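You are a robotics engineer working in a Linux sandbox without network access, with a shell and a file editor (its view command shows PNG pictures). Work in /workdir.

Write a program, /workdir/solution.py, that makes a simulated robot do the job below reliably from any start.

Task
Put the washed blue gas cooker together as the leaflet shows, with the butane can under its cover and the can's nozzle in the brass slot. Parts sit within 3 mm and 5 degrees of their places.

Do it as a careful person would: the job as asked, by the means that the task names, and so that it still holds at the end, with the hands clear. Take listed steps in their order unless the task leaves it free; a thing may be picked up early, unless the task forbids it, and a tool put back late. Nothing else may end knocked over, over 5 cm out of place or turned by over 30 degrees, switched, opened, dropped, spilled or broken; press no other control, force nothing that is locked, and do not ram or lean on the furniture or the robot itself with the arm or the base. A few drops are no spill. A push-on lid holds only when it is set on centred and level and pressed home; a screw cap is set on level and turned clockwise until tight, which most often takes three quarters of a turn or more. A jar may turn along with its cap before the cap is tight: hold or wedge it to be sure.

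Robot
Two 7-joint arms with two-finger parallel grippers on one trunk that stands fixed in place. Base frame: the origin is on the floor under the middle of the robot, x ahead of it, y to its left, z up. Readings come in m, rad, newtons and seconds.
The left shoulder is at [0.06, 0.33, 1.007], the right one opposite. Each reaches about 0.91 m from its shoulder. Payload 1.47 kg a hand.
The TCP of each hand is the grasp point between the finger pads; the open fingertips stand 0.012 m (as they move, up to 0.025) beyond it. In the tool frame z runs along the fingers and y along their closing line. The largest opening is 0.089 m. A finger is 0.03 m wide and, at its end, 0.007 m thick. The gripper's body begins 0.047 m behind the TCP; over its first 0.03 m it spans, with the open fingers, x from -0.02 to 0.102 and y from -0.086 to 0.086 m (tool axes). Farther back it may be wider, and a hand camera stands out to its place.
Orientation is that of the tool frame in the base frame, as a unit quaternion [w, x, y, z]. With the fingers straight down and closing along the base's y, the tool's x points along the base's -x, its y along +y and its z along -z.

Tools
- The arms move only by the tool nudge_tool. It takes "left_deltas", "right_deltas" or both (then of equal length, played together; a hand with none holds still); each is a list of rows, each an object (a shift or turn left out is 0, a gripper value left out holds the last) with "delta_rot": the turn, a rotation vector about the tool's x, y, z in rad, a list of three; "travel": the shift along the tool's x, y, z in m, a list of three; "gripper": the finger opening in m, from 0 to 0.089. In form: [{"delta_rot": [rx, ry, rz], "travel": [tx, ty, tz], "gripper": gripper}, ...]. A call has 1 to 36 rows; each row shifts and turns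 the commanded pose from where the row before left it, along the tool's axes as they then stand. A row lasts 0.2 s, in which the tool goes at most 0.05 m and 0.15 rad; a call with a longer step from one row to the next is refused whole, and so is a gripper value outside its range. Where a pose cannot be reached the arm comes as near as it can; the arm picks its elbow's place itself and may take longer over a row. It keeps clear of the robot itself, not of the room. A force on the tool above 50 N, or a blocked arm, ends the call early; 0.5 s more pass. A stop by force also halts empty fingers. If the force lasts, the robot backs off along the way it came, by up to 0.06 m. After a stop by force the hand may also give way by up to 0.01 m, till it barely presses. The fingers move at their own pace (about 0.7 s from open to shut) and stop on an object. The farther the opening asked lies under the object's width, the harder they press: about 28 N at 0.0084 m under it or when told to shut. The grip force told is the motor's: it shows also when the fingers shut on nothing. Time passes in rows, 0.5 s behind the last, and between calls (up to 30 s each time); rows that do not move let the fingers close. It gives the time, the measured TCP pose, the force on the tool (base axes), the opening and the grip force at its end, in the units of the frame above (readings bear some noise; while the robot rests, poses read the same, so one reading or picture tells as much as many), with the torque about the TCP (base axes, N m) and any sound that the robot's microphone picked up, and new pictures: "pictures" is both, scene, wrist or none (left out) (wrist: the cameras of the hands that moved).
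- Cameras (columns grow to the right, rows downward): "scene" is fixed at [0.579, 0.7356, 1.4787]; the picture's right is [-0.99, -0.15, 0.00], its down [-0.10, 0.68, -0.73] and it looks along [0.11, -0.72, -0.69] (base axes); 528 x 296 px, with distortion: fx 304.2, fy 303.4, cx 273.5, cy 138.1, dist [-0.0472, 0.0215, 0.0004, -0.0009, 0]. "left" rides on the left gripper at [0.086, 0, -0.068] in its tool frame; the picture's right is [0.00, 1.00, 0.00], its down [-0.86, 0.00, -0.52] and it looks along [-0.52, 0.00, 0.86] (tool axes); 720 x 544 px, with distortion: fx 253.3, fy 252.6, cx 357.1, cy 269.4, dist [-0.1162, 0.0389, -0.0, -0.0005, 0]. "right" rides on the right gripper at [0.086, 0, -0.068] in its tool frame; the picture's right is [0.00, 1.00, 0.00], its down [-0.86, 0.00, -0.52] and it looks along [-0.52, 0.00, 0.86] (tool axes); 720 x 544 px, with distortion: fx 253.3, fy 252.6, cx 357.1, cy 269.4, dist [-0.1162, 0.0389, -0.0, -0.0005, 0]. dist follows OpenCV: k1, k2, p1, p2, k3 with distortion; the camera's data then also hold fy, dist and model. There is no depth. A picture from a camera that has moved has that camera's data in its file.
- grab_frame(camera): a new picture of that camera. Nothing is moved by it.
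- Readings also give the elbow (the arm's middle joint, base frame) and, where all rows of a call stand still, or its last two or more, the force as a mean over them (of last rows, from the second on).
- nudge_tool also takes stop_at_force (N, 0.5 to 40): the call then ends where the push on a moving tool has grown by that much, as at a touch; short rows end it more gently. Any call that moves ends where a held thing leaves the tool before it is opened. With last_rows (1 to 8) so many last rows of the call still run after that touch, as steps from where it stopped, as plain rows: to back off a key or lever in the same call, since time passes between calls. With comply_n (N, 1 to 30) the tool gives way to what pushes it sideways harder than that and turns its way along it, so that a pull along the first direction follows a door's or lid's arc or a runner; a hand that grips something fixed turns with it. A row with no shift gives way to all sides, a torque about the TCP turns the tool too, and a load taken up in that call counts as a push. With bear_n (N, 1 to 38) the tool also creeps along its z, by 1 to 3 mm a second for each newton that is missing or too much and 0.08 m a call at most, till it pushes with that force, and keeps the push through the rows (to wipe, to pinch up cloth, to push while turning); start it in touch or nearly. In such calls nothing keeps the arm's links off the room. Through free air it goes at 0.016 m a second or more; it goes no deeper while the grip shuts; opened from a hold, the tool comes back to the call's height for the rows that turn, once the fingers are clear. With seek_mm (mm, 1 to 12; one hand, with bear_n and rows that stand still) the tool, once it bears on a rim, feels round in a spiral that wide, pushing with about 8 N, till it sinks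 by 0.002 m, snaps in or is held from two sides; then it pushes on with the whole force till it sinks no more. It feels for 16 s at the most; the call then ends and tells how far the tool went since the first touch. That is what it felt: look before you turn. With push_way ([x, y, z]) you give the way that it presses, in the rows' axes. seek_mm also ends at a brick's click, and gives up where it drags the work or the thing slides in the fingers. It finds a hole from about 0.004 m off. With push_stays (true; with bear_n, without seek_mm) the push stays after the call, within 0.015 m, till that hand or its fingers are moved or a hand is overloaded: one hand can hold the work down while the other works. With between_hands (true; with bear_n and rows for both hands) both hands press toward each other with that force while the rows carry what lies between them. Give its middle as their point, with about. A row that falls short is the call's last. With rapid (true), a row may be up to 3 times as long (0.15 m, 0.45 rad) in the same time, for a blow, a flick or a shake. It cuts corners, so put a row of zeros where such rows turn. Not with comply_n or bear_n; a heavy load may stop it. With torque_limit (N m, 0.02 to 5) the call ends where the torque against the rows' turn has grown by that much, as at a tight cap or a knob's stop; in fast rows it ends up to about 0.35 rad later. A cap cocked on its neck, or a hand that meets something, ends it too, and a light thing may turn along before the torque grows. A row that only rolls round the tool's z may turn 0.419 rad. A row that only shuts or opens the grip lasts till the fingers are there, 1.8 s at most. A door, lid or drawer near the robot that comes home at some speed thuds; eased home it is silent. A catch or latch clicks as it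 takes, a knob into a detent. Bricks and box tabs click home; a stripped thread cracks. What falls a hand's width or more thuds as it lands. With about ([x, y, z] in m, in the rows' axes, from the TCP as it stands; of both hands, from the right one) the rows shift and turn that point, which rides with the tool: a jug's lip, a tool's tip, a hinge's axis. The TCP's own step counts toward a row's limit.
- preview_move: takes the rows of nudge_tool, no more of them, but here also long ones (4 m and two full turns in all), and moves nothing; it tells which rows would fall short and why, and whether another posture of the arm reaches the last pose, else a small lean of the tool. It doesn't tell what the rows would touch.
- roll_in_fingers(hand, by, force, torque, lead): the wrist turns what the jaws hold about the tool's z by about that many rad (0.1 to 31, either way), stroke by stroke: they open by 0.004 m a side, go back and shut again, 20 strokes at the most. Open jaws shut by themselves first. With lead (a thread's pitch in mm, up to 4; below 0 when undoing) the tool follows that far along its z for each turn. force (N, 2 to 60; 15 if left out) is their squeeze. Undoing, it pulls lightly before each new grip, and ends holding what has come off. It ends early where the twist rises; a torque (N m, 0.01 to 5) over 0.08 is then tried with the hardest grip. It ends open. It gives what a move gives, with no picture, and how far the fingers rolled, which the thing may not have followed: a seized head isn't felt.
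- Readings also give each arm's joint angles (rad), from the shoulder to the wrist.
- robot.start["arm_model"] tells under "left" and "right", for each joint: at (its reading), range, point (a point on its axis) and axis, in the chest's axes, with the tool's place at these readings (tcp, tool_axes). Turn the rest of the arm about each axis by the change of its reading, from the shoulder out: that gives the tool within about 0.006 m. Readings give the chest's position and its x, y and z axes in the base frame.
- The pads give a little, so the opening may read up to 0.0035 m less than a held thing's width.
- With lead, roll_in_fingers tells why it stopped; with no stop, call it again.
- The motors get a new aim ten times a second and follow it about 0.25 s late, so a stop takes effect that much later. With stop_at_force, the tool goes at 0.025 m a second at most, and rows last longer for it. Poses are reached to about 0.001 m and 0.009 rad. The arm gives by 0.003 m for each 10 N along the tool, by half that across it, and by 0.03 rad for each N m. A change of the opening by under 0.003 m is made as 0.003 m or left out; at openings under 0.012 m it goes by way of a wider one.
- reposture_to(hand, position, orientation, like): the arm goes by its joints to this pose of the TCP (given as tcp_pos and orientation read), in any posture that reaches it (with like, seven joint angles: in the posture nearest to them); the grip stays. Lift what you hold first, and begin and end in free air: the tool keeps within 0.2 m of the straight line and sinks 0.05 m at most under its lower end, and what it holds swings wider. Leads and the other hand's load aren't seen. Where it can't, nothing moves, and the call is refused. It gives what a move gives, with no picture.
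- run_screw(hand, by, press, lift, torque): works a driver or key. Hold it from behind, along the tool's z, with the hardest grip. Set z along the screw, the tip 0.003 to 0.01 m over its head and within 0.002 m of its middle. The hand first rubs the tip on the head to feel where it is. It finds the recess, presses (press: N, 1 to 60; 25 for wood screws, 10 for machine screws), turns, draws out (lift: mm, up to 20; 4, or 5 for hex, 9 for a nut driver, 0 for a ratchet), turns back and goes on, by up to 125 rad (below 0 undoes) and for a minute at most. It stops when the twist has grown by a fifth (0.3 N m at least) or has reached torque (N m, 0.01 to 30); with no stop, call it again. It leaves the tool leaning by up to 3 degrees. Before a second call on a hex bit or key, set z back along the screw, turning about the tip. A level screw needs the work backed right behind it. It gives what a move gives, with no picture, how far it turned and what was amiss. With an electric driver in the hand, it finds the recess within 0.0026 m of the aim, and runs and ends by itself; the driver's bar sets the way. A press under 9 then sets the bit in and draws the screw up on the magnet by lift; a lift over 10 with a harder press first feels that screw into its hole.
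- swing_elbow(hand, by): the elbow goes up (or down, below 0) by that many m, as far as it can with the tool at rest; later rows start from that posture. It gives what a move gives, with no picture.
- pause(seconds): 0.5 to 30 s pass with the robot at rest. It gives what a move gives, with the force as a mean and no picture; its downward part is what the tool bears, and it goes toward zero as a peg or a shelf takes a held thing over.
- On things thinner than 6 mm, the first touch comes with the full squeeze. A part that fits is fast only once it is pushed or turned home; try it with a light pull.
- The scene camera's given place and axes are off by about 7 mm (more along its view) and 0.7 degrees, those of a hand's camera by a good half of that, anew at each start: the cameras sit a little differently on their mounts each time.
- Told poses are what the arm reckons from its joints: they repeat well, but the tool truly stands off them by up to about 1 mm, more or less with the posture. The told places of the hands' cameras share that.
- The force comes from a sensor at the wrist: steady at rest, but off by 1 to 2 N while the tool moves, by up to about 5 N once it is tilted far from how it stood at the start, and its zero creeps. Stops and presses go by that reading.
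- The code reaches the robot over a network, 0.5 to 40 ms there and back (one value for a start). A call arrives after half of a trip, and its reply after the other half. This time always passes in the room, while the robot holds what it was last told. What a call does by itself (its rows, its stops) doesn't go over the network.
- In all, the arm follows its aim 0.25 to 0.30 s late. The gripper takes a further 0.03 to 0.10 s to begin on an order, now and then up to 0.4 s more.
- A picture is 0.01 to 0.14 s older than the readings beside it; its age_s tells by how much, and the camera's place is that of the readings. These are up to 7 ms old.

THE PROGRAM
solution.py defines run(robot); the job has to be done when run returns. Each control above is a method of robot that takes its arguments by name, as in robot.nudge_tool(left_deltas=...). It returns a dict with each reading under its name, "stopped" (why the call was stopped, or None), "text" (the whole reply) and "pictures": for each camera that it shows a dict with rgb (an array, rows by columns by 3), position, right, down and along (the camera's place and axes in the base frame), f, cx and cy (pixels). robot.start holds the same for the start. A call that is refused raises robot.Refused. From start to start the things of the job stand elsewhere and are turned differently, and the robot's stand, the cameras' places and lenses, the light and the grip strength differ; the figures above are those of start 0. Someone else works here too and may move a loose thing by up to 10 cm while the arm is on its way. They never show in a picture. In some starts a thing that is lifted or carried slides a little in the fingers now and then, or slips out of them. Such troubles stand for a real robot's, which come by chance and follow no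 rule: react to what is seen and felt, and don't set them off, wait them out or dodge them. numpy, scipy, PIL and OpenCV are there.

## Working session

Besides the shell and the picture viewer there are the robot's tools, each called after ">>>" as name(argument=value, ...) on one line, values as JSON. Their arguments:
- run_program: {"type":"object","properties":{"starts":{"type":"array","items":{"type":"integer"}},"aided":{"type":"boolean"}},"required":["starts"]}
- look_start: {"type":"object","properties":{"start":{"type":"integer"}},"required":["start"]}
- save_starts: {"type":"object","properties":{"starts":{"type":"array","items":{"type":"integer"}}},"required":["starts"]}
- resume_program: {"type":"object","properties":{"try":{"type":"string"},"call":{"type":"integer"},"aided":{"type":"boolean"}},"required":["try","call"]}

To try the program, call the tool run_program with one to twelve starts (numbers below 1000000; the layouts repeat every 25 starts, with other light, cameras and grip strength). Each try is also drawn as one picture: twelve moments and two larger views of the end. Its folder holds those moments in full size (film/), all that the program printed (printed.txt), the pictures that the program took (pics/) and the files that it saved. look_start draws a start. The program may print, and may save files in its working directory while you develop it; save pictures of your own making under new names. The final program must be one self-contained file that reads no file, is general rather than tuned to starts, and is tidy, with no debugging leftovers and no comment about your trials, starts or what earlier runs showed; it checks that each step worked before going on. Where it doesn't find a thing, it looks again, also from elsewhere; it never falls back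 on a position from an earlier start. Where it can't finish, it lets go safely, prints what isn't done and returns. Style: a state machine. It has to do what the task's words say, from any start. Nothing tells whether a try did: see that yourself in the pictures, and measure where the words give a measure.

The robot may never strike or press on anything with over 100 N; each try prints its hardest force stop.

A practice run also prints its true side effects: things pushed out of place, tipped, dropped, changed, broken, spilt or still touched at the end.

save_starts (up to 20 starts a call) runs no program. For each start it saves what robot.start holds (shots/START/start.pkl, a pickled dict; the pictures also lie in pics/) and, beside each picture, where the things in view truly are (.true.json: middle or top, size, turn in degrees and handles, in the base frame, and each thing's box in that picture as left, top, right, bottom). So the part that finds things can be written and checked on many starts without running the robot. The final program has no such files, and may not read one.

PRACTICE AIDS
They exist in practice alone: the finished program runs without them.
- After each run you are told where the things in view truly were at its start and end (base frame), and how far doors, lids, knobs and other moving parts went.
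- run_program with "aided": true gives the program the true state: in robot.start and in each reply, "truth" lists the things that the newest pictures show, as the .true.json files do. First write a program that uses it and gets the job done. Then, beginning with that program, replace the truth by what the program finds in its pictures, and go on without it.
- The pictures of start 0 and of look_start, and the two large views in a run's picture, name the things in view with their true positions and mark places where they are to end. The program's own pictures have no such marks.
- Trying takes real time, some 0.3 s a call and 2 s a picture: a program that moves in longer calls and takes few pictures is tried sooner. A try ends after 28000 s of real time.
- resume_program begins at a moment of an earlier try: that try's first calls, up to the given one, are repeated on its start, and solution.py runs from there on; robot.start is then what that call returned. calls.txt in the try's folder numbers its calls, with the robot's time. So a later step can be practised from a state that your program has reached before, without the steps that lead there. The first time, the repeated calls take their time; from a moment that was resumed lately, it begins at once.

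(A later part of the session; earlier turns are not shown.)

```bash
cd /workdir && cat src/e_fit.py
```

```text
# ------------------------------------------------------------------------------------------ edge fitting


def ramp(value, low, high):
    return np.clip((value - low) / (high - low), 0, 1)


def told_camera(picture):
    u, _, v = np.linalg.svd(np.array([picture["right"], picture["down"], picture["along"]]).T)
    return pose(picture["position"], u @ v)


class View:
    """One picture of a hand camera, with its colour classes and the areas that are burnt out to white.
    Its screens are the hand and what that holds."""

    def __init__(self, picture, opening, lens):
        self.lens, self.hand = lens, hand_shape(round(opening, 4))
        self.tool = told_camera(picture) @ inverse(NOMINAL_MOUNT)
        self.screens = {self.hand: self.tool}
        self.focal = np.array([picture["f"], picture.get("fy", picture["f"])])
        self.centre = np.array([picture["cx"], picture["cy"]])
        self.dist = np.array(picture.get("dist", np.zeros(5)), float)
        self.size = np.array(picture["rgb"].shape[1::-1])
        self.image = cv2.GaussianBlur(np.asarray(picture["rgb"], np.float32), (0, 0), 0.7)
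        self.burnt = cv2.erode((self.image.min(2) > 248).astype(np.float32), np.ones((5, 5)))
        self.classes = self.classify()
        self.grains = {}

    def classify(self):
        """How well each pixel suits each colour class, after evening out the picture's colour cast."""
        image = cv2.GaussianBlur(self.image, (0, 0), 0.7) + 4
        few = image[::4, ::4].reshape(-1, 3)
        white = np.ones(3)
        for limit in (0.3, 0.16, 0.1):
            even = few / white
            grey = few[(np.ptp(even, axis=1) < limit * even.max(1)) & (few.min(1) > 70) & (few.max(1) < 245)]
            if len(grey) > 200:
                white = np.median(grey / grey.mean(1, keepdims=True), 0)
        r, g, b = np.moveaxis(image / white.astype(np.float32), 2, 0)
        top, least = np.maximum(np.maximum(r, g), b), np.minimum(np.minimum(r, g), b)
        light = top / np.percentile(few.max(1), 85)
        warm, tint = (r - b) / (r + b), 1 - least / top
        classes = np.ones((7, *r.shape), np.float32)
        classes[BLUE] = ramp(-warm, 0.1, 0.2) * ramp(b / g, 1.0, 1.1) * ramp(b - r, 8, 16)
        classes[BRASS] = ramp(warm, 0.36, 0.5) * ramp(r / g, 1.08, 1.2)
        classes[BLACK] = ramp(-light, -0.85, -0.25) * ramp(least - top, -34, -18)
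        classes[SILVER] = ramp(-tint, -0.3, -0.18) * ramp(light, 0.25, 0.4)
        classes[GREEN] = ramp(g / r, 1.2, 1.4) * ramp(g / b, 1.1, 1.25) * ramp(g - r, 10, 20)
        classes[YELLOW] = ramp(warm, 0.03, 0.1) * (1 - classes[BRASS]) * ramp(g / b, 1.05, 1.15) * ramp(light, 0.25, 0.4)
        return classes

    def grain(self, blur):
        """The picture's edge directions, as doubled angles so that they can be blurred."""
        if not self.grains:
            dx, dy = (cv2.Sobel(self.image, cv2.CV_32F, *order, scale=1 / 8) for order in ((1, 0), (0, 1)))
            xx, yy, xy = (dx * dx).sum(2), (dy * dy).sum(2), (dx * dy).sum(2)
            energy = xx + yy + 1e-6
            contrast = np.maximum(np.sqrt(energy) / (self.image.max(2) + 60) - 0.008, 0)
            self.grains[0] = np.dstack([xx - yy, 2 * xy]) * (contrast / (contrast + 0.03) / energy)[..., None]
        if blur not in self.grains:
            self.grains[blur] = cv2.GaussianBlur(self.grains[0], (0, 0), blur)
        return self.grains[blur]

    def unmasked(self):
        """One where the picture shows the room, nought where it shows a screen."""
        grid = np.stack(np.meshgrid(*(np.arange(3.5, n, 8) for n in self.size)), -1)
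        matrix = np.array([[self.focal[0], 0, self.centre[0]], [0, self.focal[1], self.centre[1]], [0, 0, 1]])
        rays = cv2.undistortPoints(grid.reshape(-1, 1, 2), matrix, self.dist)[:, 0]
        points = apply(self.camera, 0.25 * unit(np.c_[rays, np.ones(len(rays))]))
        hidden = np.any([shape.hides(apply(inverse(T), points), apply(inverse(T), self.camera[:3, 3]))
                         for shape, T in self.screens.items()], 0).reshape(grid.shape[:2])
        return cv2.resize(1 - cv2.dilate(hidden.astype(np.float32), np.ones((2, 2))), tuple(map(int, self.size)))

    def add_screen(self, shape, T):
        self.screens[shape] = T
        self.__dict__.pop("unmasked", None)

    def shows(self, pixels):
        return self.read(self.unmasked, pixels) * self.within(pixels, 2)

    def evidence(self, shape, T, shifts, blur, rough=False):
        """For each shift of the shape: how much of its outline lies on like edges, and how much of it is in view.
        A rough answer also counts edges that the shape itself hides."""
        eye = apply(inverse(T), self.camera[:3, 3])
        rows, points, out, outline = visible_edges(shape.edges, eye)
        few = np.arange(0, len(rows), 1 + len(rows) // (120 if rough else 240))
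        if not rough:
            few = few[~shape.hides(points[few] + out[few] * outline[few, None] * 0.4 * MM, eye)]
        if not len(few):
            return np.zeros((2, len(shifts)))
        M = inverse(self.camera) @ T
        local = apply(M, points[few])
        u, v = unit(self.pixels(local + rows[few, ALONG] @ M[:3, :3].T * 0.2 * MM) - self.pixels(local)).T
        pixels = self.pixels((local + (shifts @ self.camera[:3, :3])[:, None]).astype(np.float32))
        weight = np.where(outline[few], 1, 0.5) * (self.within(pixels) if shape is self.hand else self.shows(pixels))
        match = (self.read(self.grain(blur), pixels) * np.c_[v * v - u * u, -2 * u * v]).sum(2)
        return np.array([(match * weight).sum(1), weight.sum(1)])

    @property
    def camera(self):
        return self.tool @ self.lens.mount

    def pixels(self, local):
        """Where points given in the camera's frame show."""
        depth = np.maximum(local[..., 2], 1e-3)
        x, y = np.clip(local[..., 0] / depth, -3, 3), np.clip(local[..., 1] / depth, -3, 3)
        k1, k2, p1, p2, k3 = self.dist.tolist()
        r2 = x * x + y * y
        scale = 1 + r2 * (k1 + r2 * (k2 + r2 * k3))
        bent = np.stack([x * scale + 2 * p1 * x * y + p2 * (r2 + 2 * x * x),
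                         y * scale + p1 * (r2 + 2 * y * y) + 2 * p2 * x * y], -1)
        return bent * self.focal.astype(x.dtype) + self.centre.astype(x.dtype)

    def project(self, points):
        return self.pixels(apply(inverse(self.camera), points))

    def scale(self, point):
        """Pixels to the metre at a point."""
        return self.focal[0] / np.linalg.norm(point - self.camera[:3, 3])

    def within(self, pixels, border=6):
        return ((pixels > border) & (pixels < self.size - border)).all(-1)

    @staticmethod
    def read(image, pixels):
        flat = pixels.reshape(-1, pixels.shape[-2], 2).astype(np.float32)
        values = [cv2.remap(image, flat[k:k + 30000], None, cv2.INTER_LINEAR, borderMode=cv2.BORDER_REPLICATE)
                  for k in range(0, len(flat), 30000)]
        return np.concatenate(values).reshape(*pixels.shape[:-1], *image.shape[2:])


class Lens:
    """Where a hand's camera truly sits on the tool."""

    def __init__(self):
        self.mount = NOMINAL_MOUNT.copy()


class Trace:
    """The visible edge samples of one shape in one view, and the picture's edges nearest to them.
    It is dazzled if the shape is silver and lies where the picture is burnt out."""

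    STEP = 0.5

    def __init__(self, view, shape, T, others=()):
        self.view = view
        eye = view.camera[:3, 3]
        rows, points, out, outline = visible_edges(shape.edges, apply(inverse(T), eye))
        world = apply(T, points)
        keep = view.within(view.project(world))
        probe = world + out @ T[:3, :3].T * np.where(outline, 0.4 * MM, 0)[:, None]
        for other, place in {**dict(others), **view.screens, shape: T}.items():
            back, live = inverse(place), np.flatnonzero(keep)
            keep[live[other.hides(apply(back, probe[live]), apply(back, eye))]] = False
        self.points, self.out, self.along = points[keep], out[keep], rows[keep, ALONG]
        self.outline, self.colour = outline[keep], rows[keep, COLOUR].astype(int)
        silver = world[keep][self.colour == SILVER]
        self.dazzled = len(silver) and view.read(view.burnt, view.project(silver[None])).sum() > 0.4 * keep.sum()

    def place(self, T):
        """The samples in the camera's frame, their pixels, and the outward normals in the picture."""
        view = self.view
        M = inverse(view.camera) @ T
        local = apply(M, self.points)
        pixels = view.pixels(local)
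        along = unit(view.pixels(local + self.along @ M[:3, :3].T * 0.2 * MM) - pixels)
        normals = along[:, ::-1] * [1, -1]
        outward = view.pixels(local + self.out @ M[:3, :3].T * 0.2 * MM) - pixels
        return local, pixels, normals * np.where((normals * outward).sum(1) < 0, -1, 1)[:, None]

    def search(self, T, span):
        """Looks across each sample, up to span pixels far, for an edge with the right colour inside it."""
        view = self.view
        _, pixels, normals = self.place(T)
        offsets = np.arange(-span - 1, span + 1.01, self.STEP)
        line = pixels[:, None] + normals[:, None] * offsets[:, None]
        along = normals[:, None, ::-1] * [1, -1]
        profile = sum(view.read(view.image, line + along * k) for k in (-1.5, 0, 1.5)) / 3
        slope = np.linalg.norm(profile[:, 2:] - profile[:, :-2], axis=2) / (profile[:, 1:-1].max(2) + 60)
        suits = np.ones_like(slope)
        for colour in set(self.colour[self.outline]) - {ANY, SILVER}:
            mine = self.outline & (self.colour == colour)
            inside = view.read(view.classes[colour], line[mine, 1:-1] - normals[mine, None] * 1.8)
            glare = ramp(view.read(view.image, line[mine, 1:-1] - normals[mine, None] * 1.8).max(2), 215, 245)
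            suits[mine] = 0.25 + 0.75 * np.maximum(inside, glare * (colour in (BRASS, BLUE)))
        before, here, after = slope[:, :-2], slope[:, 1:-1], slope[:, 2:]
        merit = np.where((here >= before) & (here > after), np.sqrt(here) * suits[:, 1:-1], 0)
        merit *= np.exp(-0.5 * (offsets[2:-2] / (0.6 * span)) ** 2)
        rows, best = np.arange(len(pixels)), merit.argmax(1)
        a, b, c = before[rows, best], here[rows, best], after[rows, best]
        offset = offsets[2:-2][best] + self.STEP * np.clip(0.5 * (a - c) / np.minimum(a - 2 * b + c, -1e-9), -1, 1)
        self.strength = ramp(b, 0.015, 0.07) * suits[:, 1:-1][rows, best] * (merit[rows, best] > 0)
        self.targets, self.normals, self.offset = pixels + normals * offset[:, None], normals, offset

    def equations(self, T, scale):
        """Weights and misses in pixels, and their slopes for moving the shape and for moving the camera."""
        view = self.view
        camera = view.camera
        local = apply(inverse(camera) @ T, self.points)
        pixels = view.pixels(local)
        miss = ((pixels - self.targets) * self.normals).sum(1)
        slope = np.stack([((view.pixels(local + e * 1e-5) - pixels) * self.normals).sum(1) for e in np.eye(3)], 1) / 1e-5
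        weight = self.strength * np.where(self.outline, 1, 0.5) / (1 + (miss / scale) ** 2) ** 2
        world = slope @ camera[:3, :3].T
        by_shape = np.hstack([world, np.cross(self.points @ T[:3, :3].T, world)])
        return weight, miss, by_shape, -np.hstack([slope, np.cross(local, slope)])

    def agreement(self):
        """The weighted count of samples that lie on an edge of the picture, and the count of all."""
        weight = np.where(self.outline, 1, 0.5)
        return (weight * ramp(self.strength, 0.1, 0.6) * ramp(-np.abs(self.offset), -1.5, -0.7)).sum(), weight.sum()


class Fit:
    """A pose found in pictures, the share of the model's edges that bear it out, and how many were in view.
    It is dazzled if none of the pictures could have shown the thing well."""

    def __init__(self, T, score, seen, dazzled):
        self.pose, self.score, self.seen, self.dazzled = T, score, seen, dazzled
        self.merit = score * seen / (seen + 25)

    @property
    def sure(self):
        return self.merit > 0.35


def fit_pose(shape, T, views, others=(), spans=(8, 5, 3, 2, 2), slack=(0.02, 0.02, 0.02, 0.3, 0.3, 0.3), axes=None):
    """Moves a shape till its edges lie on those in the views.  slack says how far it may stray along the axes."""
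    first = T
    turn = np.kron(np.eye(2), np.eye(3) if axes is None else axes)
    prior = turn @ np.diag(1 / np.square(slack)) @ turn.T
    traces = []
    for k, span in enumerate(spans):
        if k % 2 == 0:
            traces = [t for t in (Trace(view, shape, T, others) for view in views) if len(t.points) > 5]
        for trace in traces:
            trace.search(T, span)
        for _ in range(3):
            A, b = prior.copy(), prior @ offset_from(T, first)
            for trace in traces:
                weight, miss, J, _ = trace.equations(T, max(0.5 * span, 0.8))
                A += J.T @ (J * weight[:, None])
                b += J.T @ (weight * miss)
            T = nudged(T, -np.linalg.solve(A, b))
    for trace in traces:
        trace.search(T, 2)
    clear = [trace for trace in traces if not trace.dazzled]
    good, seen = np.sum([(0, 0)] + [trace.agreement() for trace in clear or traces], 0)
    return Fit(T, good / max(seen, 1), seen, bool(traces and not clear))
```

```bash
cd /workdir && cat src/f_find.py src/h_arm.py
```

```text
# ---------------------------------------------------------------------------------------- finding things

WORKTOP = 0.752
CELL = 4 * MM
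FLOOR_PLAN = np.stack(np.meshgrid(np.arange(0.24, 1.1, CELL), np.arange(-0.8, 0.8, CELL), indexing="ij"), -1)
ON_THE_FLAT = (0.02, 0.02, 1e-5, 1e-5, 1e-5, 0.3)
SNUG = (2 * MM, 2 * MM, 2 * MM, 2 * DEG, 2 * DEG, 2 * DEG)
STANDING = (0.6 * MM, 0.6 * MM, 0.2 * MM, 0.06 * DEG, 0.06 * DEG, 0.25 * DEG)


def lattice(*spans, step):
    """All shifts up to the spans along x, y and z."""
    return np.array(list(itertools.product(*(np.arange(-int(s / step), int(s / step) + 1) * step for s in spans))))


def plan_view(views, maps, heights, masks=None):
    """The mean of a map of each view over the floor plan at given heights, and how many views show each cell."""
    points = np.dstack([FLOOR_PLAN, np.broadcast_to(heights, FLOOR_PLAN.shape[:2])])
    total, count = 0, 0
    for k, (view, image) in enumerate(zip(views, maps)):
        local = apply(inverse(view.camera), points).astype(np.float32)
        pixels = view.pixels(local)
        weight = view.shows(pixels) * ramp(local[..., 2], 0.03, 0.05) * (view.read(masks[k], pixels) if masks else 1)
        total, count = total + view.read(image, pixels) * weight, count + weight
    return (total / np.maximum(count, 0.5)).astype(np.float32), count


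def disc_mean(image, radius):
    n = int(radius / CELL) + 1
    kernel = (np.hypot(*np.mgrid[-n:n + 1, -n:n + 1]) * CELL <= radius).astype(np.float32)
    return cv2.filter2D(image, -1, kernel / kernel.sum())


def peaks(score, count, apart):
    score, found = score.copy(), []
    while len(found) < count and score.max() > 0:
        found.append(FLOOR_PLAN.reshape(-1, 2)[score.argmax()])
        score[np.linalg.norm(FLOOR_PLAN - found[-1], axis=2) < apart] = 0
    return found


def roundness(view):
    """How strongly edges of all directions meet near each pixel."""
    size = np.linalg.norm(view.grain(1), axis=2)
    return cv2.GaussianBlur(size, (0, 0), 9) - np.linalg.norm(view.grain(9), axis=2)


def lowest(thing, T):
    return apply(T, thing.shape.skin)[:, 2].min()


def tilt(T):
    return angle_between(T[:3, 2], Z)


def attitudes(thing, toppled):
    """The rotations in which a thing may lie: as it is put out, or also after a fall."""
    if thing.round:
        tilts = (15, 30, 45, 60) if thing.shape.reach < 0.05 else ()
        tilts += (90, 120, 150) if toppled else ()
        leaning = [rot(Z * a * DEG) @ rot(Y * t * DEG) for t in tilts for a in range(0, 360, 30 if t != 90 else 12)]
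        return [np.eye(3), *leaning] + [rot(X * math.pi)] * toppled
    sides = [np.eye(3)] + [rot(axis * a * DEG) for axis, a in ((X, 90), (Y, 90), (X, 180)) if toppled]
    return [rot(Z * a) @ R for k, R in enumerate(sides)
            for a in np.arange(0, 2 * math.pi if k else thing.period, 7.5 * DEG)]


def upright_axes(thing, T):
    """A round thing's pose, turned about its own axis so that its x axis climbs most steeply."""
    if not thing.round or abs(T[2, 2]) > math.cos(DEG):
        return T
    up = T[2, :3]
    return T @ turn_z(math.atan2(up[1], up[0]))


def nearest_views(views, point, count):
    """The views that show a point, nearest first."""
    showing = [view for view in views if apply(inverse(view.camera), point)[2] > 0.03
               and view.shows(view.project(point[None, None]))[0, 0] > 0.5]
    return sorted(showing, key=lambda view: np.linalg.norm(view.camera[:3, 3] - point))[:count]


def best_starts(shape, guesses, shifts, views, blur, count, rough=False):
    """The guessed poses, each at its best shift, that lie best on the edges in the views."""
    rated = []
    for T in guesses:
        match, weight = sum(view.evidence(shape, T, shifts, blur, rough) for view in views)
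        score = match / np.sqrt(weight + 20)
        rated.append((score.max(), shifted(T, shifts[score.argmax()])))
    return sorted(rated, key=lambda item: -item[0])[:count]


def align_lens(lens, views):
    """Finds the fingers in a camera's pictures, which tells roughly where the camera sits."""
    for span, step, blur in ((12 * MM, 2 * MM, 3), (2 * MM, 0.5 * MM, 1.5)):
        shifts = lattice(span, span, span, step=step)
        match = sum(view.evidence(view.hand, view.tool, shifts @ view.tool[:3, :3].T, blur)[0] for view in views)
        lens.mount = shifted(lens.mount, -shifts[match.argmax()])


def calibrate(world, views):
    """Refines the cameras' mounts and the poses of all known things together.
    The parts keep their height over the board, and what lies flat stays flat."""
    lenses, things = list({view.lens: None for view in views}), list(world.poses)
    slots = {item: slice(6 * k, 6 * k + 6) for k, item in enumerate(lenses + things)}
    rows = np.eye(6 * len(slots))
    prior = np.diag(np.tile(1 / np.square([5 * MM] * 3 + [0.1] * 3), len(slots)))
    for thing in things:
        ties = rows[slots[thing]][2:5] - np.outer(X, rows[slots[BOARD]][2])
        if tilt(world.poses[thing]) < 0.05 * DEG:
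            prior += ties.T @ ties * 1e13
        elif thing is not BODY:
            prior += np.outer(ties[0], ties[0]) * 1e13
    for span in (5, 3, 2, 2):
        A, b = prior.copy(), np.zeros(len(prior))
        for lens in lenses:
            firmness = 1 / np.square([6 * MM] * 3 + [0.5 * DEG] * 3)
            A[slots[lens], slots[lens]] += np.diag(firmness)
            b[slots[lens]] += firmness * offset_from(inverse(NOMINAL_MOUNT) @ lens.mount, np.eye(4))
        for view, thing in itertools.product(views, [None] + [t for t in things if t is not BOARD]):
            shape, T = (view.hand, view.tool) if thing is None else (thing.shape, world.poses[thing])
            trace = Trace(view, shape, T, [] if thing is None else world.others(thing))
            if len(trace.points) > 10:
                trace.search(T, span)
                weight, miss, by_shape, by_camera = trace.equations(T, max(0.5 * span, 0.8))
                J = by_camera @ rows[slots[view.lens]] + (0 if thing is None else by_shape @ rows[slots[thing]])
                A += J.T @ (J * weight[:, None])
                b += J.T @ (weight * miss)
        step = -np.linalg.solve(A, b)
        for lens in lenses:
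            lens.mount = lens.mount @ nudged(np.eye(4), step[slots[lens]])
        for thing in things:
            world.poses[thing] = nudged(world.poses[thing], step[slots[thing]])


def find_board(views):
    """The board's pose, x pointing away from the robot, or None."""
    yellow, count = plan_view(views, [view.classes[YELLOW] for view in views], WORKTOP)
    inner = cv2.blur(yellow, (int(0.32 / CELL), int(0.88 / CELL))[::-1])
    centre = FLOOR_PLAN.reshape(-1, 2)[inner.argmax()]
    guesses = [pose([*centre, WORKTOP], rot(Z * a * DEG)) for a in np.arange(-12, 12.1, 1.5)]
    starts = [best_starts(BOARD.shape, guesses, lattice(0.02, 0.12, 0, step=6 * MM) + X * x, views, 3, 1)[0]
              for x in (-0.04, 0, 0.04)]
    best = max((fit_pose(BOARD.shape, T, views, slack=ON_THE_FLAT) for _, T in starts), key=lambda fit: fit.score)
    return best.pose if best.score > 0.25 and inner.max() > 0.15 else None


def uncovered(view, things):
    """One where none of the given shapes at their poses can show."""
    mask = np.ones(view.size[::-1], np.float32)
    for shape, T in things:
        local = apply(inverse(view.camera) @ T, shape.skin)
        if local[:, 2].min() > 0.02:
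            hull = cv2.convexHull(view.pixels(local).astype(np.int32))
            cv2.polylines(cv2.fillConvexPoly(mask, hull, 0), [hull], True, 0, 9)
    return mask


def spots_for(thing, world, views, on_cooker):
    """Places on the floor plan, on the cooker or off it, where the views show something like the thing."""
    radius, height = thing.blob_radius, world.ground(FLOOR_PLAN) + thing.blob_at[2]
    masks = [uncovered(view, world.others(SUPPORT, *[BODY] * on_cooker)) for view in views]
    colour, count = plan_view(views, [view.classes[thing.colour] for view in views], height, masks)
    free = world.on_table(FLOOR_PLAN) & (world.on_cooker(FLOOR_PLAN) == on_cooker) & (count > 0.5)
    if thing.colour == BLACK:
        free &= cv2.dilate(cv2.morphologyEx(colour, cv2.MORPH_OPEN, np.ones((20, 20))), np.ones((3, 3))) < 0.85
    known = free.astype(np.float32)
    inner, wider = (disc_mean(colour * known, r) / np.maximum(disc_mean(known, r), 0.6) for r in (radius, 1.4 * radius))
    spots = peaks((inner - 0.9 * wider - 0.01) * known, 2 if on_cooker else 3, 1.3 * radius)
    if thing.colour in (SILVER, BLACK):
        busy = plan_view(views, [roundness(view) for view in views], height, masks)[0]
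        busy = peaks(disc_mean(busy * known, 0.8 * radius) * known, 2 if on_cooker else 6, 1.5 * radius)
        spots += [spot for spot in busy if all(np.linalg.norm(spot - other) > 0.3 * radius for other in spots)]
    return spots


def settle_fit(thing, world, T, views):
    """Fits the thing as it may rest: at any tilt, and lying flat if it seems to.  None if it cannot rest there.
    Unsteady and upside-down poses have to fit clearly better than others."""
    shape, others = world.shape(thing), world.others(thing)
    free = fit_pose(shape, T, views, others, slack=(0.02, 0.02, 0.004, 0.15, 0.15, 0.3))
    T, middle, fits = free.pose, apply(free.pose, thing.shape.middle), []
    if thing is BODY:
        if world.squarely_on_board(T, 3 * MM):
            flat = pose([*T[:2, 3], world.table + BOARD_THICKNESS], rot(Z * heading(T)))
            return fit_pose(shape, flat, views, others, (4, 2, 2), ON_THE_FLAT)
        return free if abs(T[2, 3] - world.table - BOARD_THICKNESS) < 9 * MM and tilt(T) < 6 * DEG else None
    if abs(T[2, 2]) > math.cos(8 * DEG):
        R = rot(swing(T[:3, 2], Z * np.sign(T[2, 2]))) @ T[:3, :3]
        for R in (R, R @ rot(X * math.pi))[:1 + (thing in (RING, CAP))]:
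            flat = pose([*middle[:2], 0], R)
            flat = shifted(flat, Z * (world.ground(middle[:2]) - lowest(thing, flat)))
            if abs(apply(flat, shape.middle)[2] - middle[2]) < 10 * MM:
                fits.append(fit_pose(shape, flat, views, others, (5, 3, 2, 2), ON_THE_FLAT))
    landed = world.landed(thing, T, unit(sum(unit(view.camera[:3, 3] - middle) for view in views)))
    if landed is not None:
        fits.append(fit_pose(shape, landed, views, others, (4, 2, 2), (0.02, 0.02, 0.3 * MM, 0.02, 0.02, 0.1)))
        fits[-1].merit -= 0.04
    for fit in fits:
        fit.pose = upright_axes(thing, fit.pose)
        fit.merit *= world.steadiness(thing, fit.pose) * (0.85 if tilt(fit.pose) > 150 * DEG else 1)
    return max(fits, key=lambda fit: fit.merit, default=None)


def resting_poses(thing, world, spot, toppled):
    """The poses in which the thing could lie at a spot of the floor plan, the plain upright ones first."""
    ground, poses = float(world.ground(spot)), []
    at_edge = world.over(BOARD, BOARD.shape.solids[0], spot, 0.04) > world.over(BOARD, BOARD.shape.solids[0], spot, -0.04)
    for R in attitudes(thing, toppled):
        T = pose([*(spot - (R @ thing.blob_at)[:2]), 0], R)
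        levels = (world.table + BOARD_THICKNESS, world.table) if at_edge and thing is not BODY else (ground,)
        poses += [shifted(T, Z * (level - lowest(thing, T))) for level in levels]
    return poses


def find(thing, world, views, toppled=False):
    """Searches the views for a thing; a body seen before has not turned far.  Returns the best fit, or None."""
    if not views:
        return None
    shape = world.shape(thing)
    span, step = (48 * MM, 6 * MM) if shape.reach > 0.09 else (16 * MM, 4 * MM)
    leads, rest = [], world.without(thing)
    known = world.poses.get(BODY) if thing is BODY else None
    spots = spots_for(thing, rest, views, False) + spots_for(thing, rest, views, True)
    if known is not None:
        spots += list(apply(known, thing.blob_at)[:2] + lattice(0.08, 0.08, 0, step=0.08)[:, :2])
    for spot in spots:
        near = nearest_views(views, np.r_[spot, rest.ground(spot) + thing.blob_at[2]], 4) or views[-1:] * (known is not None)
        if near:
            blur = round(float(np.clip(0.6 * step * near[0].scale(np.r_[spot, world.table]), 1.5, 5)))
            guesses = [T for T in resting_poses(thing, rest, spot, toppled) if known is None or gap(T, known)[1] < 50 * DEG]
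            rise = 2 * step if rest.on_cooker(spot, 0.02) else 0
            shifts = lattice(span, span, rise, step=step) + Z * rise
            starts = best_starts(shape, guesses, shifts, near[:3], blur, 12, rough=True)
            plain = best_starts(shape, guesses[:1], shifts, near[:3], blur, 1, rough=True)
            leads.append((starts[0][0], near, blur, [T for _, T in plain + starts]))
    fits = []
    for _, near, blur, starts in sorted(leads, key=lambda lead: -lead[0])[:4]:
        close = lattice(step, step, step / 2, step=step / 2)
        starts = starts[:1] + [T for _, T in best_starts(shape, starts[1:], close, near, max(blur - 1, 1), 3)]
        fits += [fit for fit in (settle_fit(thing, world, T, near) for T in starts) if fit and fit.sure]
        if any(fit.merit > 0.6 for fit in fits):
            break
    return max(fits, key=lambda fit: fit.merit, default=None)


def fit_cooker(world, views):
    """The cooker's fit close to where it was last seen, at the height and level that it is known to stand at."""
    T, stance = world.poses[BODY], world.stance
    T = pose([*T[:2, 3], stance[2, 3]], rot(Z * (heading(T) - heading(stance))) @ stance[:3, :3])
    return fit_pose(world.cooker, T, views, world.others(BODY), (5, 3, 2, 2), STANDING)


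def refind(thing, world, views):
    """The thing's fit close to where it was last seen or, unless that is convincing, where it fits clearly better."""
    T = world.poses[thing]
    if thing is BODY:
        fits = [fit_cooker(world, views)]
    else:
        near = best_starts(thing.shape, [T], lattice(10 * MM, 10 * MM, 0, step=2 * MM), views, 2, 1)[0][1]
        fits = [settle_fit(thing, world, start, views) for start in (T, near)]
    here = max((fit for fit in fits if fit and fit.sure), key=lambda fit: fit.merit, default=None)
    if here and here.merit > 0.55:
        return here
    there = find(thing, world, views, toppled=tilt(T) > 65 * DEG)
    return there if there and (not here or there.merit > here.merit + 0.1) else here


def fit_held(part, held, world, view):
    """The fit of a part between the fingers, where it may have slid along the pads or turned about their line."""
    axes, T, others = view.tool[:3, :3], view.tool @ held, world.others(part)
    slack = (5 * MM, 0.2 * MM, 5 * MM, 1 * DEG, 5 * DEG, 1 * DEG)
    fit = fit_pose(part.shape, T, [view], others, slack=slack, axes=axes)
    if fit.merit < 0.65:
        guesses = [view.tool @ pose(rotation=rot(Y * a * DEG)) @ held for a in range(-45, 46, 5)]
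        shifts = lattice(35 * MM, 0, 35 * MM, step=2.5 * MM) @ axes.T
        for _, start in best_starts(part.shape, guesses, shifts, [view], 2, 4):
            other = fit_pose(part.shape, start, [view], others, slack=slack, axes=axes)
            fit = other if other.merit > fit.merit + 0.03 else fit
    return fit

# ------------------------------------------------------------------------------------------------ motion

FREE_STEP, LOADED_STEP, NEAR_STEP, TOUCH_STEP = 0.04, 0.025, 0.005, 0.0015


class Setback(Exception):
    """A step did not go as it should."""


class NoWay(Setback):
    """There is no clear path to a pose."""


class Slip(Setback):
    """The held part has left the hand."""


class Arm:
    """One arm.  Its moves are relative, so it keeps an estimate of the pose that the motors aim at.
    glare is the share of its camera's latest pictures that was burnt out."""

    def __init__(self, robot, hand):
        self.robot, self.hand, self.reply = robot, hand, robot.start
        self.aim, self.lens, self.glare = self.pose, Lens(), 0.0
        self.side = 1 if hand == "left" else -1
        self.parking = pose([0.33, self.side * 0.47, 1.1], rot(Z * (math.pi - self.side * 0.5)) @ FINGERS_DOWN)

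    @property
    def pose(self):
        return told_pose(self.reply, self.hand)

    @property
    def joints(self):
        return np.array(self.reply[self.hand + "_joint angles"])

    @property
    def opening(self):
        return float(np.clip(self.reply[self.hand + "_opening"], 0, WIDE_OPEN))

    @property
    def force(self):
        return np.array(self.reply.get(self.hand + "_mean force", self.reply[self.hand + "_force"]))

    def rows(self, path):
        steps = [inverse(a) @ b for a, b in zip([self.aim, *path], path)]
        return [{"travel": step[:3, 3].tolist(), "delta_rot": rotvec(step[:3, :3]).tolist()} for step in steps]

    def nudge(self, rows, goal, **options):
        """Plays rows that lead to the goal.  Returns why the arm did not get there, or None."""
        self.reply = self.robot.nudge_tool(**{self.hand + "_deltas": rows}, **options)
        distance, angle = gap(self.pose, goal)
        stopped = self.reply["stopped"] or ("the arm fell short" if distance > 12 * MM or angle > 4 * DEG else None)
        self.aim = self.pose if stopped or distance > 2.5 * MM else nudged(goal, 0.25 * offset_from(self.pose, goal))
        if stopped and "left the tool" in stopped:
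            raise Slip("the part has left the hand")
        return stopped

    def rest(self, **options):
        self.nudge([{"travel": [0.0, 0.0, 0.0]}] * 2, self.aim, **options)

    def can_follow(self, path):
        rows = self.rows(path[::-math.ceil(len(path) / 36)][::-1])
        return not self.robot.preview_move(**{self.hand + "_deltas": rows}).get(self.hand + " hand would fall short")

    def follow(self, corners, step, **options):
        """Moves along straight lines through the poses.  Returns why the arm stopped early, or None."""
        path = [T for a, b in zip([self.aim, *corners], corners) for T in line(a, b, step)]
        for k in range(0, len(path), 36):
            piece = path[k:k + 36]
            stopped = self.nudge(self.rows(piece), piece[-1], **options)
            if stopped:
                return stopped
        return None

    def move(self, goal, step, **options):
        stopped = self.follow([goal], step, **options)
        if stopped:
            raise Setback(stopped)

    def set_fingers(self, opening):
        self.nudge([{"gripper": float(opening)}], self.aim)
        self.rest()

    def reposture(self, goal, joints):
        """Goes by the joints; False where the robot finds no way."""
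        x, y, z, w = Rotation.from_matrix(goal[:3, :3]).as_quat()
        try:
            self.reply = self.robot.reposture_to(hand=self.hand, position=goal[:3, 3].tolist(),
                                                 orientation=[w, x, y, z], like=joints.tolist())
        except self.robot.Refused:
            return False
        self.aim = self.pose
        return not self.reply["stopped"] and gap(self.pose, goal)[0] < 12 * MM

    def look(self):
        self.rest(pictures="wrist")
        view = View(self.reply["pictures"][self.hand], self.opening, self.lens)
        self.glare += 0.3 * (view.burnt.mean() - self.glare)
        return view
```

```bash
cd /workdir && cat src/g_plan.py
```

```text
# ---------------------------------------------------------------------------------------------- planning

STANDOFF = 70 * MM
OVERLOOK, HOVER = 40 * MM, 10 * MM
CLEARANCE = 18 * MM
ELBOW_ROOM = 0.225    # between a forearm and the column of the other arm
Obstacle = collections.namedtuple("Obstacle", "shape pose margin worry")
Transfer = collections.namedtuple("Transfer", "cost part hand grip pick spot hand_over", defaults=(None, False))


class World:
    """Where the things are, and which parts sit on the cooker."""

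    def __init__(self):
        self.poses, self.seated = {}, []
        self.cooker = BODY.shape    # the body and the seated parts as one shape
        self.stance = None          # how high and how level the body stands

    def seat(self, part):
        return self.poses[BODY] @ part.seat

    def shape(self, thing):
        return self.cooker if thing is BODY else thing.shape

    def set_seated(self, parts):
        back = inverse(self.poses[BODY])
        self.seated = list(parts)
        self.cooker = Shape(BODY.shape.solids + [Placed(solid, back @ self.poses[part])
                                                 for part in self.seated for solid in part.shape.solids])

    def with_part(self, part, T, seated=False):
        """A copy of the world in which the part lies elsewhere.  The body takes along what sits on it."""
        other = copy.copy(self)
        riders = {rider: T @ inverse(self.poses[BODY]) @ self.poses[rider] for rider in self.seated if part is BODY}
        other.poses, other.seated = {**self.poses, **riders, part: T}, self.seated + [part] * seated
        return other

    def without(self, thing):
        """A copy of the world that lacks the thing and, with the body, all that sits on it."""
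        other, gone = copy.copy(self), (thing, *self.seated) if thing is BODY else (thing,)
        other.poses = {t: T for t, T in self.poses.items() if t not in gone}
        other.seated = [t for t in self.seated if t not in gone]
        return other

    @property
    def table(self):
        return self.poses[BOARD][2, 3] - BOARD_THICKNESS

    def over(self, thing, solid, spots, margin=0.0):
        """Which spots of the floor plan lie within the outline of a level box of the thing."""
        T = self.poses[thing] @ solid.frame
        return (np.abs((spots - T[:2, 3]) @ T[:2, :2]) < solid.half[:2] + margin).all(-1)

    def on_table(self, spots):
        """Which spots lie on the board or on the table close round it, but not at the leaflet."""
        x, y = np.moveaxis((spots - self.poses[BOARD][:2, 3]) @ self.poses[BOARD][:2, :2], -1, 0)
        return (x > -0.23) & (x < np.where(np.abs(y) < 0.33, 0.18, 0.28)) & (np.abs(y) < 0.58)

    def ground(self, spots):
        """The height of what a thing would lie on at each spot: the table, the board, or the cooker's bay or deck."""
        height = self.table + BOARD_THICKNESS * self.over(BOARD, BOARD.shape.solids[0], spots)
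        for solid, top in zip(BODY.shape.solids[1::-1] if BODY in self.poses else (), (BAY_FLOOR, DECK)):
            height = np.where(self.over(BODY, solid, spots), self.poses[BODY][2, 3] + top * MM, height)
        return height

    def on_cooker(self, spots, margin=0.0):
        return BODY in self.poses and self.over(BODY, BODY.shape.solids[1], spots, margin)

    def squarely_on_board(self, body, margin):
        return self.over(BOARD, BOARD.shape.solids[0], apply(body, FEET)[:, :2], -margin).all()

    def landed(self, thing, T, sight):
        """The pose slid along the line of sight till the thing just touches something; None if that is far."""
        ways = moved([T] * 33, np.outer(np.linspace(-16, 16, 33) * MM, sight))
        space = room(self.obstacles(thing)[1:], carried(ways, part_balls(thing, np.eye(4)))).min(1)
        touching = np.flatnonzero((space[:-1] < 0) & (space[1:] >= 0))
        return ways[touching[np.abs(touching - 16).argmin()]] if len(touching) else None

    def steadiness(self, thing, T):
        """One if the thing would stay in this pose, less if it would tip over, nought if it is sunk in or afloat."""
        points = apply(T, thing.shape.skin)
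        space = room(self.obstacles(thing)[1:], np.c_[points, np.zeros(len(points))][:, None]).min(1)
        if abs(space.min()) > 4 * MM:
            return 0.0
        feet = cv2.convexHull((points[space < space.min() + 4 * MM, :2] / MM).astype(np.float32))
        middle = apply(T, thing.shape.middle)[:2] / MM
        return 1.0 if cv2.pointPolygonTest(feet, tuple(middle), True) > -5 else 0.65

    def others(self, *things):
        """The shapes and poses that may hide the given things."""
        things += tuple(self.seated) if BODY in things else ()
        return [(t.shape, T) for t, T in self.poses.items() if t not in things and t is not BOARD]

    def obstacles(self, *without, give=0.0):
        """All that the hand has to keep off, the leaflet first.  It may brush the cooker and its parts by give."""
        board = self.poses[BOARD]
        found = [Obstacle(LEAFLET, board, 5 * MM, 2), Obstacle(BOARD.shape, board, MM, 0), Obstacle(TABLE, board, MM, 0)]
        for thing, T in self.poses.items():
            if thing is not BOARD and thing not in without:
                fixed = thing is BODY or thing in self.seated
                found.append(Obstacle(thing.shape, T, 0.2 * MM - give if fixed else 2.5 * MM, 0.5 if fixed else 2))
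        return found


def room(obstacles, spheres, far=0.03):
    """For each set of balls (sets by balls by x, y, z, radius), the room left to each obstacle."""
    points, radii = spheres[..., :3].reshape(-1, 3), spheres[..., 3].ravel()
    least = np.full((len(spheres), len(obstacles)), far)
    for k, (shape, T, _, _) in enumerate(obstacles):
        local = apply(inverse(T), points)
        near = np.flatnonzero((np.abs(local - shape.middle) - (shape.high - shape.low) / 2).max(1) < far + radii)
        if len(near):
            np.minimum.at(least[:, k], near // spheres.shape[1], shape.distance(local[near]) - radii[near])
    return least


def carried(poses, spheres):
    """The balls as they stand at each of the poses."""
    points = np.einsum("nij,pj->npi", poses[:, :3, :3], spheres[:, :3]) + poses[:, None, :3, 3]
    return np.concatenate([points, np.broadcast_to(spheres[:, 3:], (*points.shape[:2], 1))], 2)


def part_balls(part, held):
    """Points all over a held part, in the tool's frame."""
    points = apply(held, part.shape.skin[::2])
    return np.c_[points, np.zeros(len(points))]


def crowding(obstacles, spheres):
    """A cost for each set of balls: infinite where they touch something, nought where they have room."""
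    spare = room(obstacles, spheres) - [o.margin for o in obstacles]
    cost = (np.clip(1 - spare / (10 * MM), 0, 1) ** 2 * [o.worry for o in obstacles]).sum(1)
    return np.where((spare < 0).any(1), np.inf, cost)


def moved(poses, shifts):
    poses = np.array(poses)
    poses[:, :3, 3] += shifts
    return poses


class Planner:
    """Chooses hands, grips and paths that are in reach and keep the hand off everything."""

    def __init__(self, chains):
        self.chains = chains

    def other(self, hand):
        return next(other for other in self.chains if other != hand)

    def effort(self, hand, tools, obstacles):
        """The strain of each tool pose; infinite where it is out of reach or the forearm would hit something."""
        chain = self.chains[hand]
        cost = np.full(len(tools), np.inf)
        near = np.flatnonzero(np.linalg.norm(tools[:, :3, 3] - 0.2 * tools[:, :3, 2] - chain.shoulder, axis=1) < 0.76)
        if len(near):
            q, cost[near] = chain.postures(tools[near])
            joints = chain.forward(q)[3]
            forearm = joints[:, 3, None] + (joints[:, 5] - joints[:, 3])[:, None] * np.linspace(0, 1, 5)[:, None]
            cost[near] += crowding(obstacles, np.concatenate([forearm, np.full((len(q), 5, 1), 0.07)], 2))
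            column = self.chains[self.other(hand)].shoulder
            spare = np.linalg.norm((forearm - column)[..., :2], axis=2).min(1) - ELBOW_ROOM
            cost[near] += np.where(spare < 0, np.inf, 15 * np.maximum(0.05 - spare, 0))
        return cost

    def strokes(self, hand, tools, shifts, openings, obstacles):
        """The cost of each straight stroke from a tool pose by its shift.  The fingers go from the first of their
        two openings to the second before the stroke."""
        cost = np.zeros(len(tools))
        for end in (0, 1):
            live = np.flatnonzero(np.isfinite(cost))
            cost[live] += self.effort(hand, moved(tools[live], shifts[live] * end), obstacles) / 2
        worst = np.zeros(len(tools))
        for pair in {tuple(row) for row in openings}:
            for opening, share in ((pair[0], 0), (pair[1], 0), (pair[1], 0.25), (pair[1], 0.6), (pair[1], 1)):
                live = np.flatnonzero(np.isfinite(cost + worst) & (openings == pair).all(1))
                if len(live):
                    spheres = carried(moved(tools[live], shifts[live] * share), hand_balls(opening))
                    worst[live] = np.maximum(worst[live], crowding(obstacles, spheres))
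        return cost + worst

    def picks(self, world, hand, part, grips):
        """Tool poses and costs, grips by turns, for taking the part where it lies."""
        T = world.poses[part]
        tools = np.array([T @ part.turns @ grip.tool for grip in grips])
        openings = np.repeat([(grip.width, grip.wide) for grip in grips], len(part.turns), 0)
        flat = tools.reshape(-1, 4, 4)
        cost = self.strokes(hand, flat, -STANDOFF * flat[:, :3, 2], openings, world.obstacles(part))
        live = np.flatnonzero(np.isfinite(cost))
        cost[live] += self.effort(hand, moved(flat[live], 0.04 * Z), world.obstacles(part)) / 4
        return tools, cost.reshape(len(grips), -1)

    def places(self, world, hand, part, grips, spot, held=None):
        """Tool poses and costs, grips by turns, for putting the part on the spot, or on its seat if that is None.
        held is the part's pose in the tool's frame, once that has been measured."""
        goal = world.seat(part) if spot is None else spot
        tools = np.array([goal @ part.turns @ (grip.tool if held is None else inverse(held)) for grip in grips])
        openings = np.repeat([(grip.width, grip.loose) for grip in grips], len(part.turns), 0)
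        flat = tools.reshape(-1, 4, 4)
        rise = np.tile(Z * (part.entry + OVERLOOK), (len(flat), 1))
        obstacles = world.obstacles(part, give=0 if held is None else 2 * MM)
        cost = self.strokes(hand, flat, rise, openings, obstacles) + 3 * flat[:, 2, 1] ** 2
        return tools, cost.reshape(len(grips), -1)

    def grasps(self, world, part, shunned=(), among=None):
        """All the hands and grips that can take the part where it lies, each at its best turn.
        Grasps like the shunned ones come at a higher cost."""
        found = []
        for hand in self.chains:
            grips = part.grips if among is None else among[hand]
            if grips:
                tools, cost = self.picks(world, hand, part, grips)
                for earlier in shunned:
                    cost += 1.5 * (np.abs(tools[..., :3, :3] - earlier[:3, :3]).max((2, 3)) < 0.5)
                found += [Transfer(row.min() + grip.cost, part, hand, grip, turns[row.argmin()])
                          for grip, turns, row in zip(grips, tools, cost) if np.isfinite(row.min())]
        return found

    def transfer(self, world, grasps, spot=None):
        """The best of the grasps for taking their part to the spot, or to its seat; None if none will do."""
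        found = []
        for hand in {grasp.hand for grasp in grasps}:
            mine = [grasp for grasp in grasps if grasp.hand == hand]
            costs = self.places(world, hand, mine[0].part, [grasp.grip for grasp in mine], spot)[1].min(1)
            found += [grasp._replace(cost=grasp.cost + cost, spot=spot)
                      for grasp, cost in zip(mine, costs) if np.isfinite(cost)]
        return min(found, key=lambda option: option.cost, default=None)

    def relay(self, world, part, grasps):
        """A transfer to a free spot of the board from which the part can then be taken to its seat, or None."""
        seating = {hand: [grip for grip, row in zip(part.grips, self.places(world, hand, part, part.grips, None)[1])
                          if np.isfinite(row.min())] for hand in self.chains}
        found = []
        for spot in free_spots(world, part)[:160]:
            there = world.with_part(part, spot)
            second = self.transfer(there, self.grasps(there, part, among=seating))
            first = second and self.transfer(world, grasps, spot)
            if first:
                found.append(first._replace(cost=first.cost + second.cost))
                if len(found) > 4 or found[-1].cost < 3:
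                    break
        return min(found, key=lambda option: option.cost, default=None)

    def meeting(self, world, task, held):
        """The tool pose in which the part can be offered to the other hand, and that hand's transfer; or None."""
        part, taker = task.part, self.other(task.hand)
        seating = np.minimum(self.places(world, taker, part, part.grips, None)[1].min(1), 3)
        giver = [Obstacle(whole_hand(task.grip.loose), np.eye(4), 4 * MM, 2)]
        takes = []
        for grip, cost in zip(part.grips, seating):
            tools = held @ part.turns @ grip.tool
            crowd = np.max([crowding(giver, carried(tools @ pose(-Z * back), hand_balls(opening)))
                            for back, opening in ((0, grip.width), (0, grip.wide), (0.03, grip.wide))], 0)
            takes += [(c + cost + grip.cost, grip, tool) for c, tool in zip(crowd, tools) if np.isfinite(c)]
        takes = sorted(takes, key=lambda take: take[0])[:12]

        across = Y if task.hand == "right" else -Y
        offers = np.array([pose(apply(world.poses[BOARD], (-0.08, y, z)),
                                rot(Z * azimuth * DEG) @ rot(swing(-Z, across) * lean / 90) @ rot(Z * roll * DEG) @ FINGERS_DOWN)
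                           for y in (-0.22, 0, 0.22) for z in (0.14, 0.22) for azimuth in (-30, 0, 30)
                           for lean in (60, 90) for roll in range(0, 360, 45)])
        obstacles = [o._replace(margin=CLEARANCE) for o in world.obstacles(part)]
        openings = np.tile((task.grip.width, task.grip.loose), (len(offers), 1))
        offering = self.strokes(task.hand, offers, -STANDOFF * offers[:, :3, 2], openings, obstacles)
        offering += crowding(obstacles, carried(offers, part_balls(part, held))) + 5 * offers[:, 2, 3]
        offering += world.on_cooker(offers[:, :2, 3], 0.03)
        best = np.argsort(offering)[:min(120, np.isfinite(offering).sum())]
        if not takes or not len(best):
            return None
        tools = np.array([offers[k] @ tool for k in best for _, _, tool in takes])
        openings = np.array([(grip.width, grip.wide) for _ in best for _, grip, _ in takes])
        cost = self.strokes(taker, tools, -STANDOFF * tools[:, :3, 2], openings, obstacles)
        cost += np.add.outer(offering[best], [take[0] for take in takes]).ravel()
        k = cost.argmin()
        if not np.isfinite(cost[k]):
            return None
        return offers[best[k // len(takes)]], Transfer(cost[k], part, taker, takes[k % len(takes)][1], tools[k])

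    def turn_over(self, world, part, shunned):
        """A grasp from which the other hand can take the part over, or None."""
        among = dict.fromkeys(self.chains, part.grips + part.back_grips)
        for grasp in sorted(self.grasps(world, part, shunned, among), key=lambda grasp: grasp.cost)[:6]:
            if self.meeting(world, grasp, inverse(grasp.grip.tool)):
                return grasp._replace(hand_over=True)
        return None

    def seat_cost(self, world, part):
        """How hard it is to put the part on its seat when its turn has come."""
        for earlier in PARTS[:PARTS.index(part)]:
            world = world.with_part(earlier, world.seat(earlier), earlier not in world.seated)
        return min(self.places(world, hand, part, part.grips, None)[1].min() for hand in self.chains)

    def drag(self, world, parts, limit):
        """The shortest slide of the cooker over the board that brings the parts' seats within reach, or None."""
        body = world.poses[BODY]
        loose = [o for o in world.obstacles(BODY, *world.seated) if o.worry]
        outline = part_balls(BODY, np.eye(4))
        for shift in sorted(lattice(0.12, 0.12, 0, step=0.015), key=np.linalg.norm)[1:]:
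            way = moved([body] * 5, shift * np.linspace(0.2, 1, 5)[:, None])
            if (shift[0] > 0 or not world.squarely_on_board(way[-1], 5 * MM)
                    or room(loose, carried(way, outline)).min() < 8 * MM):
                continue
            after = world.with_part(BODY, way[-1])
            if all(self.seat_cost(after, part) < limit for part in parts):
                options = []
                for hand in self.chains:
                    tools, cost = (a[:, 0] for a in self.picks(world, hand, BODY, BODY.grips))
                    cost += self.picks(after, hand, BODY, BODY.grips)[1][:, 0] + [grip.cost for grip in BODY.grips]
                    k = cost.argmin()
                    options.append(Transfer(cost[k], BODY, hand, BODY.grips[k], tools[k], way[-1]))
                best = min(options, key=lambda option: option.cost)
                if np.isfinite(best.cost):
                    return best
        return None

    def routes(self, hand, joints, start, goal, spheres, obstacles, floor=0.0):
        """Ways that keep the balls clear, lowest first.  Each has three legs: up, across and down."""
        chain = self.chains[hand]
        end = chain.postures([goal])[0][0]
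        count = int(max(gap(start, goal)[0] / 0.025, np.abs(end - joints).max() / 0.1)) + 2
        share = np.linspace(0, 1, count)[:, None]
        turns = chain.forward(joints + (end - joints) * share)[0]
        misfit = rotvec(start[:3, :3] @ turns[0].T) * (1 - share) + rotvec(goal[:3, :3] @ turns[-1].T) * share
        turns = rot(misfit) @ turns
        at_ends = np.minimum(room(obstacles, carried(np.array([start, goal]), spheres)), CLEARANCE) - 1.5 * MM
        for height in np.arange(max(floor, min(start[2, 3], goal[2, 3])), 1.25, 0.015):
            a, b = (np.r_[T[:2, 3], max(T[2, 3], height)] for T in (start, goal))
            for pull in (0, 0.03, 0.09):
                points = a + (b - a) * share
                points += unit((chain.shoulder - points) * [1, 1, 0]) * pull * (0.5 + np.sin(math.pi * share))
                across = [pose(point, R) for point, R in zip(points, turns)]
                legs = line(start, across[0], 0.02), across, line(across[-1], goal, 0.02)
                if any((room(obstacles, carried(np.array(leg), spheres)) < need).any()
                       for leg, need in zip(legs, (at_ends[0], CLEARANCE, at_ends[1]))):
                    break
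                if np.isfinite(self.effort(hand, np.array(across), obstacles)).all():
                    yield across[:1], across[1:], [goal]
                    break

    def viewpoints(self, world, hands, load, target, distance):
        """Hands and tool poses from which to look at a point from different sides, the best first.
        hands gives a cost for using each hand."""
        tools = np.array([gaze(target, distance, azimuth * DEG, lean * DEG)
                          for azimuth in range(0, 360, 20) for lean in (0, 20, 40, 55)])
        obstacles = [o._replace(margin=0.025) for o in world.obstacles()]
        common = crowding(obstacles, carried(tools, np.vstack([hand_balls(WIDE_OPEN), load]))) + (1 + tools[:, 2, 2]) * 3
        costs = {hand: self.effort(hand, tools, obstacles) + common + hands[hand] for hand in hands}
        hand = min(costs, key=lambda hand: np.sort(np.minimum(costs[hand], 20))[:8].sum())
        cost, eyes = costs[hand], (tools @ NOMINAL_MOUNT)[:, :3, 3]
        while np.isfinite(cost.min()):
            k = cost.argmin()
            yield hand, tools[k]
            apart = np.linalg.norm(eyes - eyes[k], axis=1) / distance
            cost = np.where(apart < 0.2, np.inf, cost + 6 * np.maximum(0.7 - apart, 0))


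def free_spots(world, part):
    """Poses on the board that leave room round the part, the roomy ones near the robot's middle first."""
    board, things = world.poses[BOARD], [o for o in world.obstacles(part) if o.worry]
    ways = [np.eye(4)] + [at(turn=90)] * (part is COVER) + [at(turn=a) @ LYING for a in range(0, 360, 45) if part is CAN]
    rated = []
    for way in ways:
        points = apply(way, part.shape.skin)
        low, high = points.min(0), points.max(0)
        way = shifted(way, -np.r_[(low + high)[:2] / 2, low[2]])
        shifts = lattice(*(BOARD.shape.high - (high - low) / 2 - 0.015)[:2], 0, step=0.04)
        spots = board @ moved([way] * len(shifts), shifts)
        space = room(things, carried(spots, part_balls(part, np.eye(4))), 0.06).min(1)
        middles = apply(board, shifts)
        free = (space > 15 * MM) & (world.ground(middles[:, :2]) < middles[:, 2] + MM)
        rated += zip((np.linalg.norm(middles[:, :2], axis=1) - 3 * space + 0.02 * tilt(way))[free], spots[free])
    return [spot for _, spot in sorted(rated, key=lambda item: item[0])]


def gaze(target, distance, azimuth, lean):
    """The tool pose from which the camera has the target in the clear part of its picture."""
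    R = rot(Z * azimuth) @ rot(Y * lean) @ FINGERS_DOWN
    return pose(target - R @ (NOMINAL_MOUNT[:3, 3] + unit([-0.27, 0, 1]) * distance), R)
```

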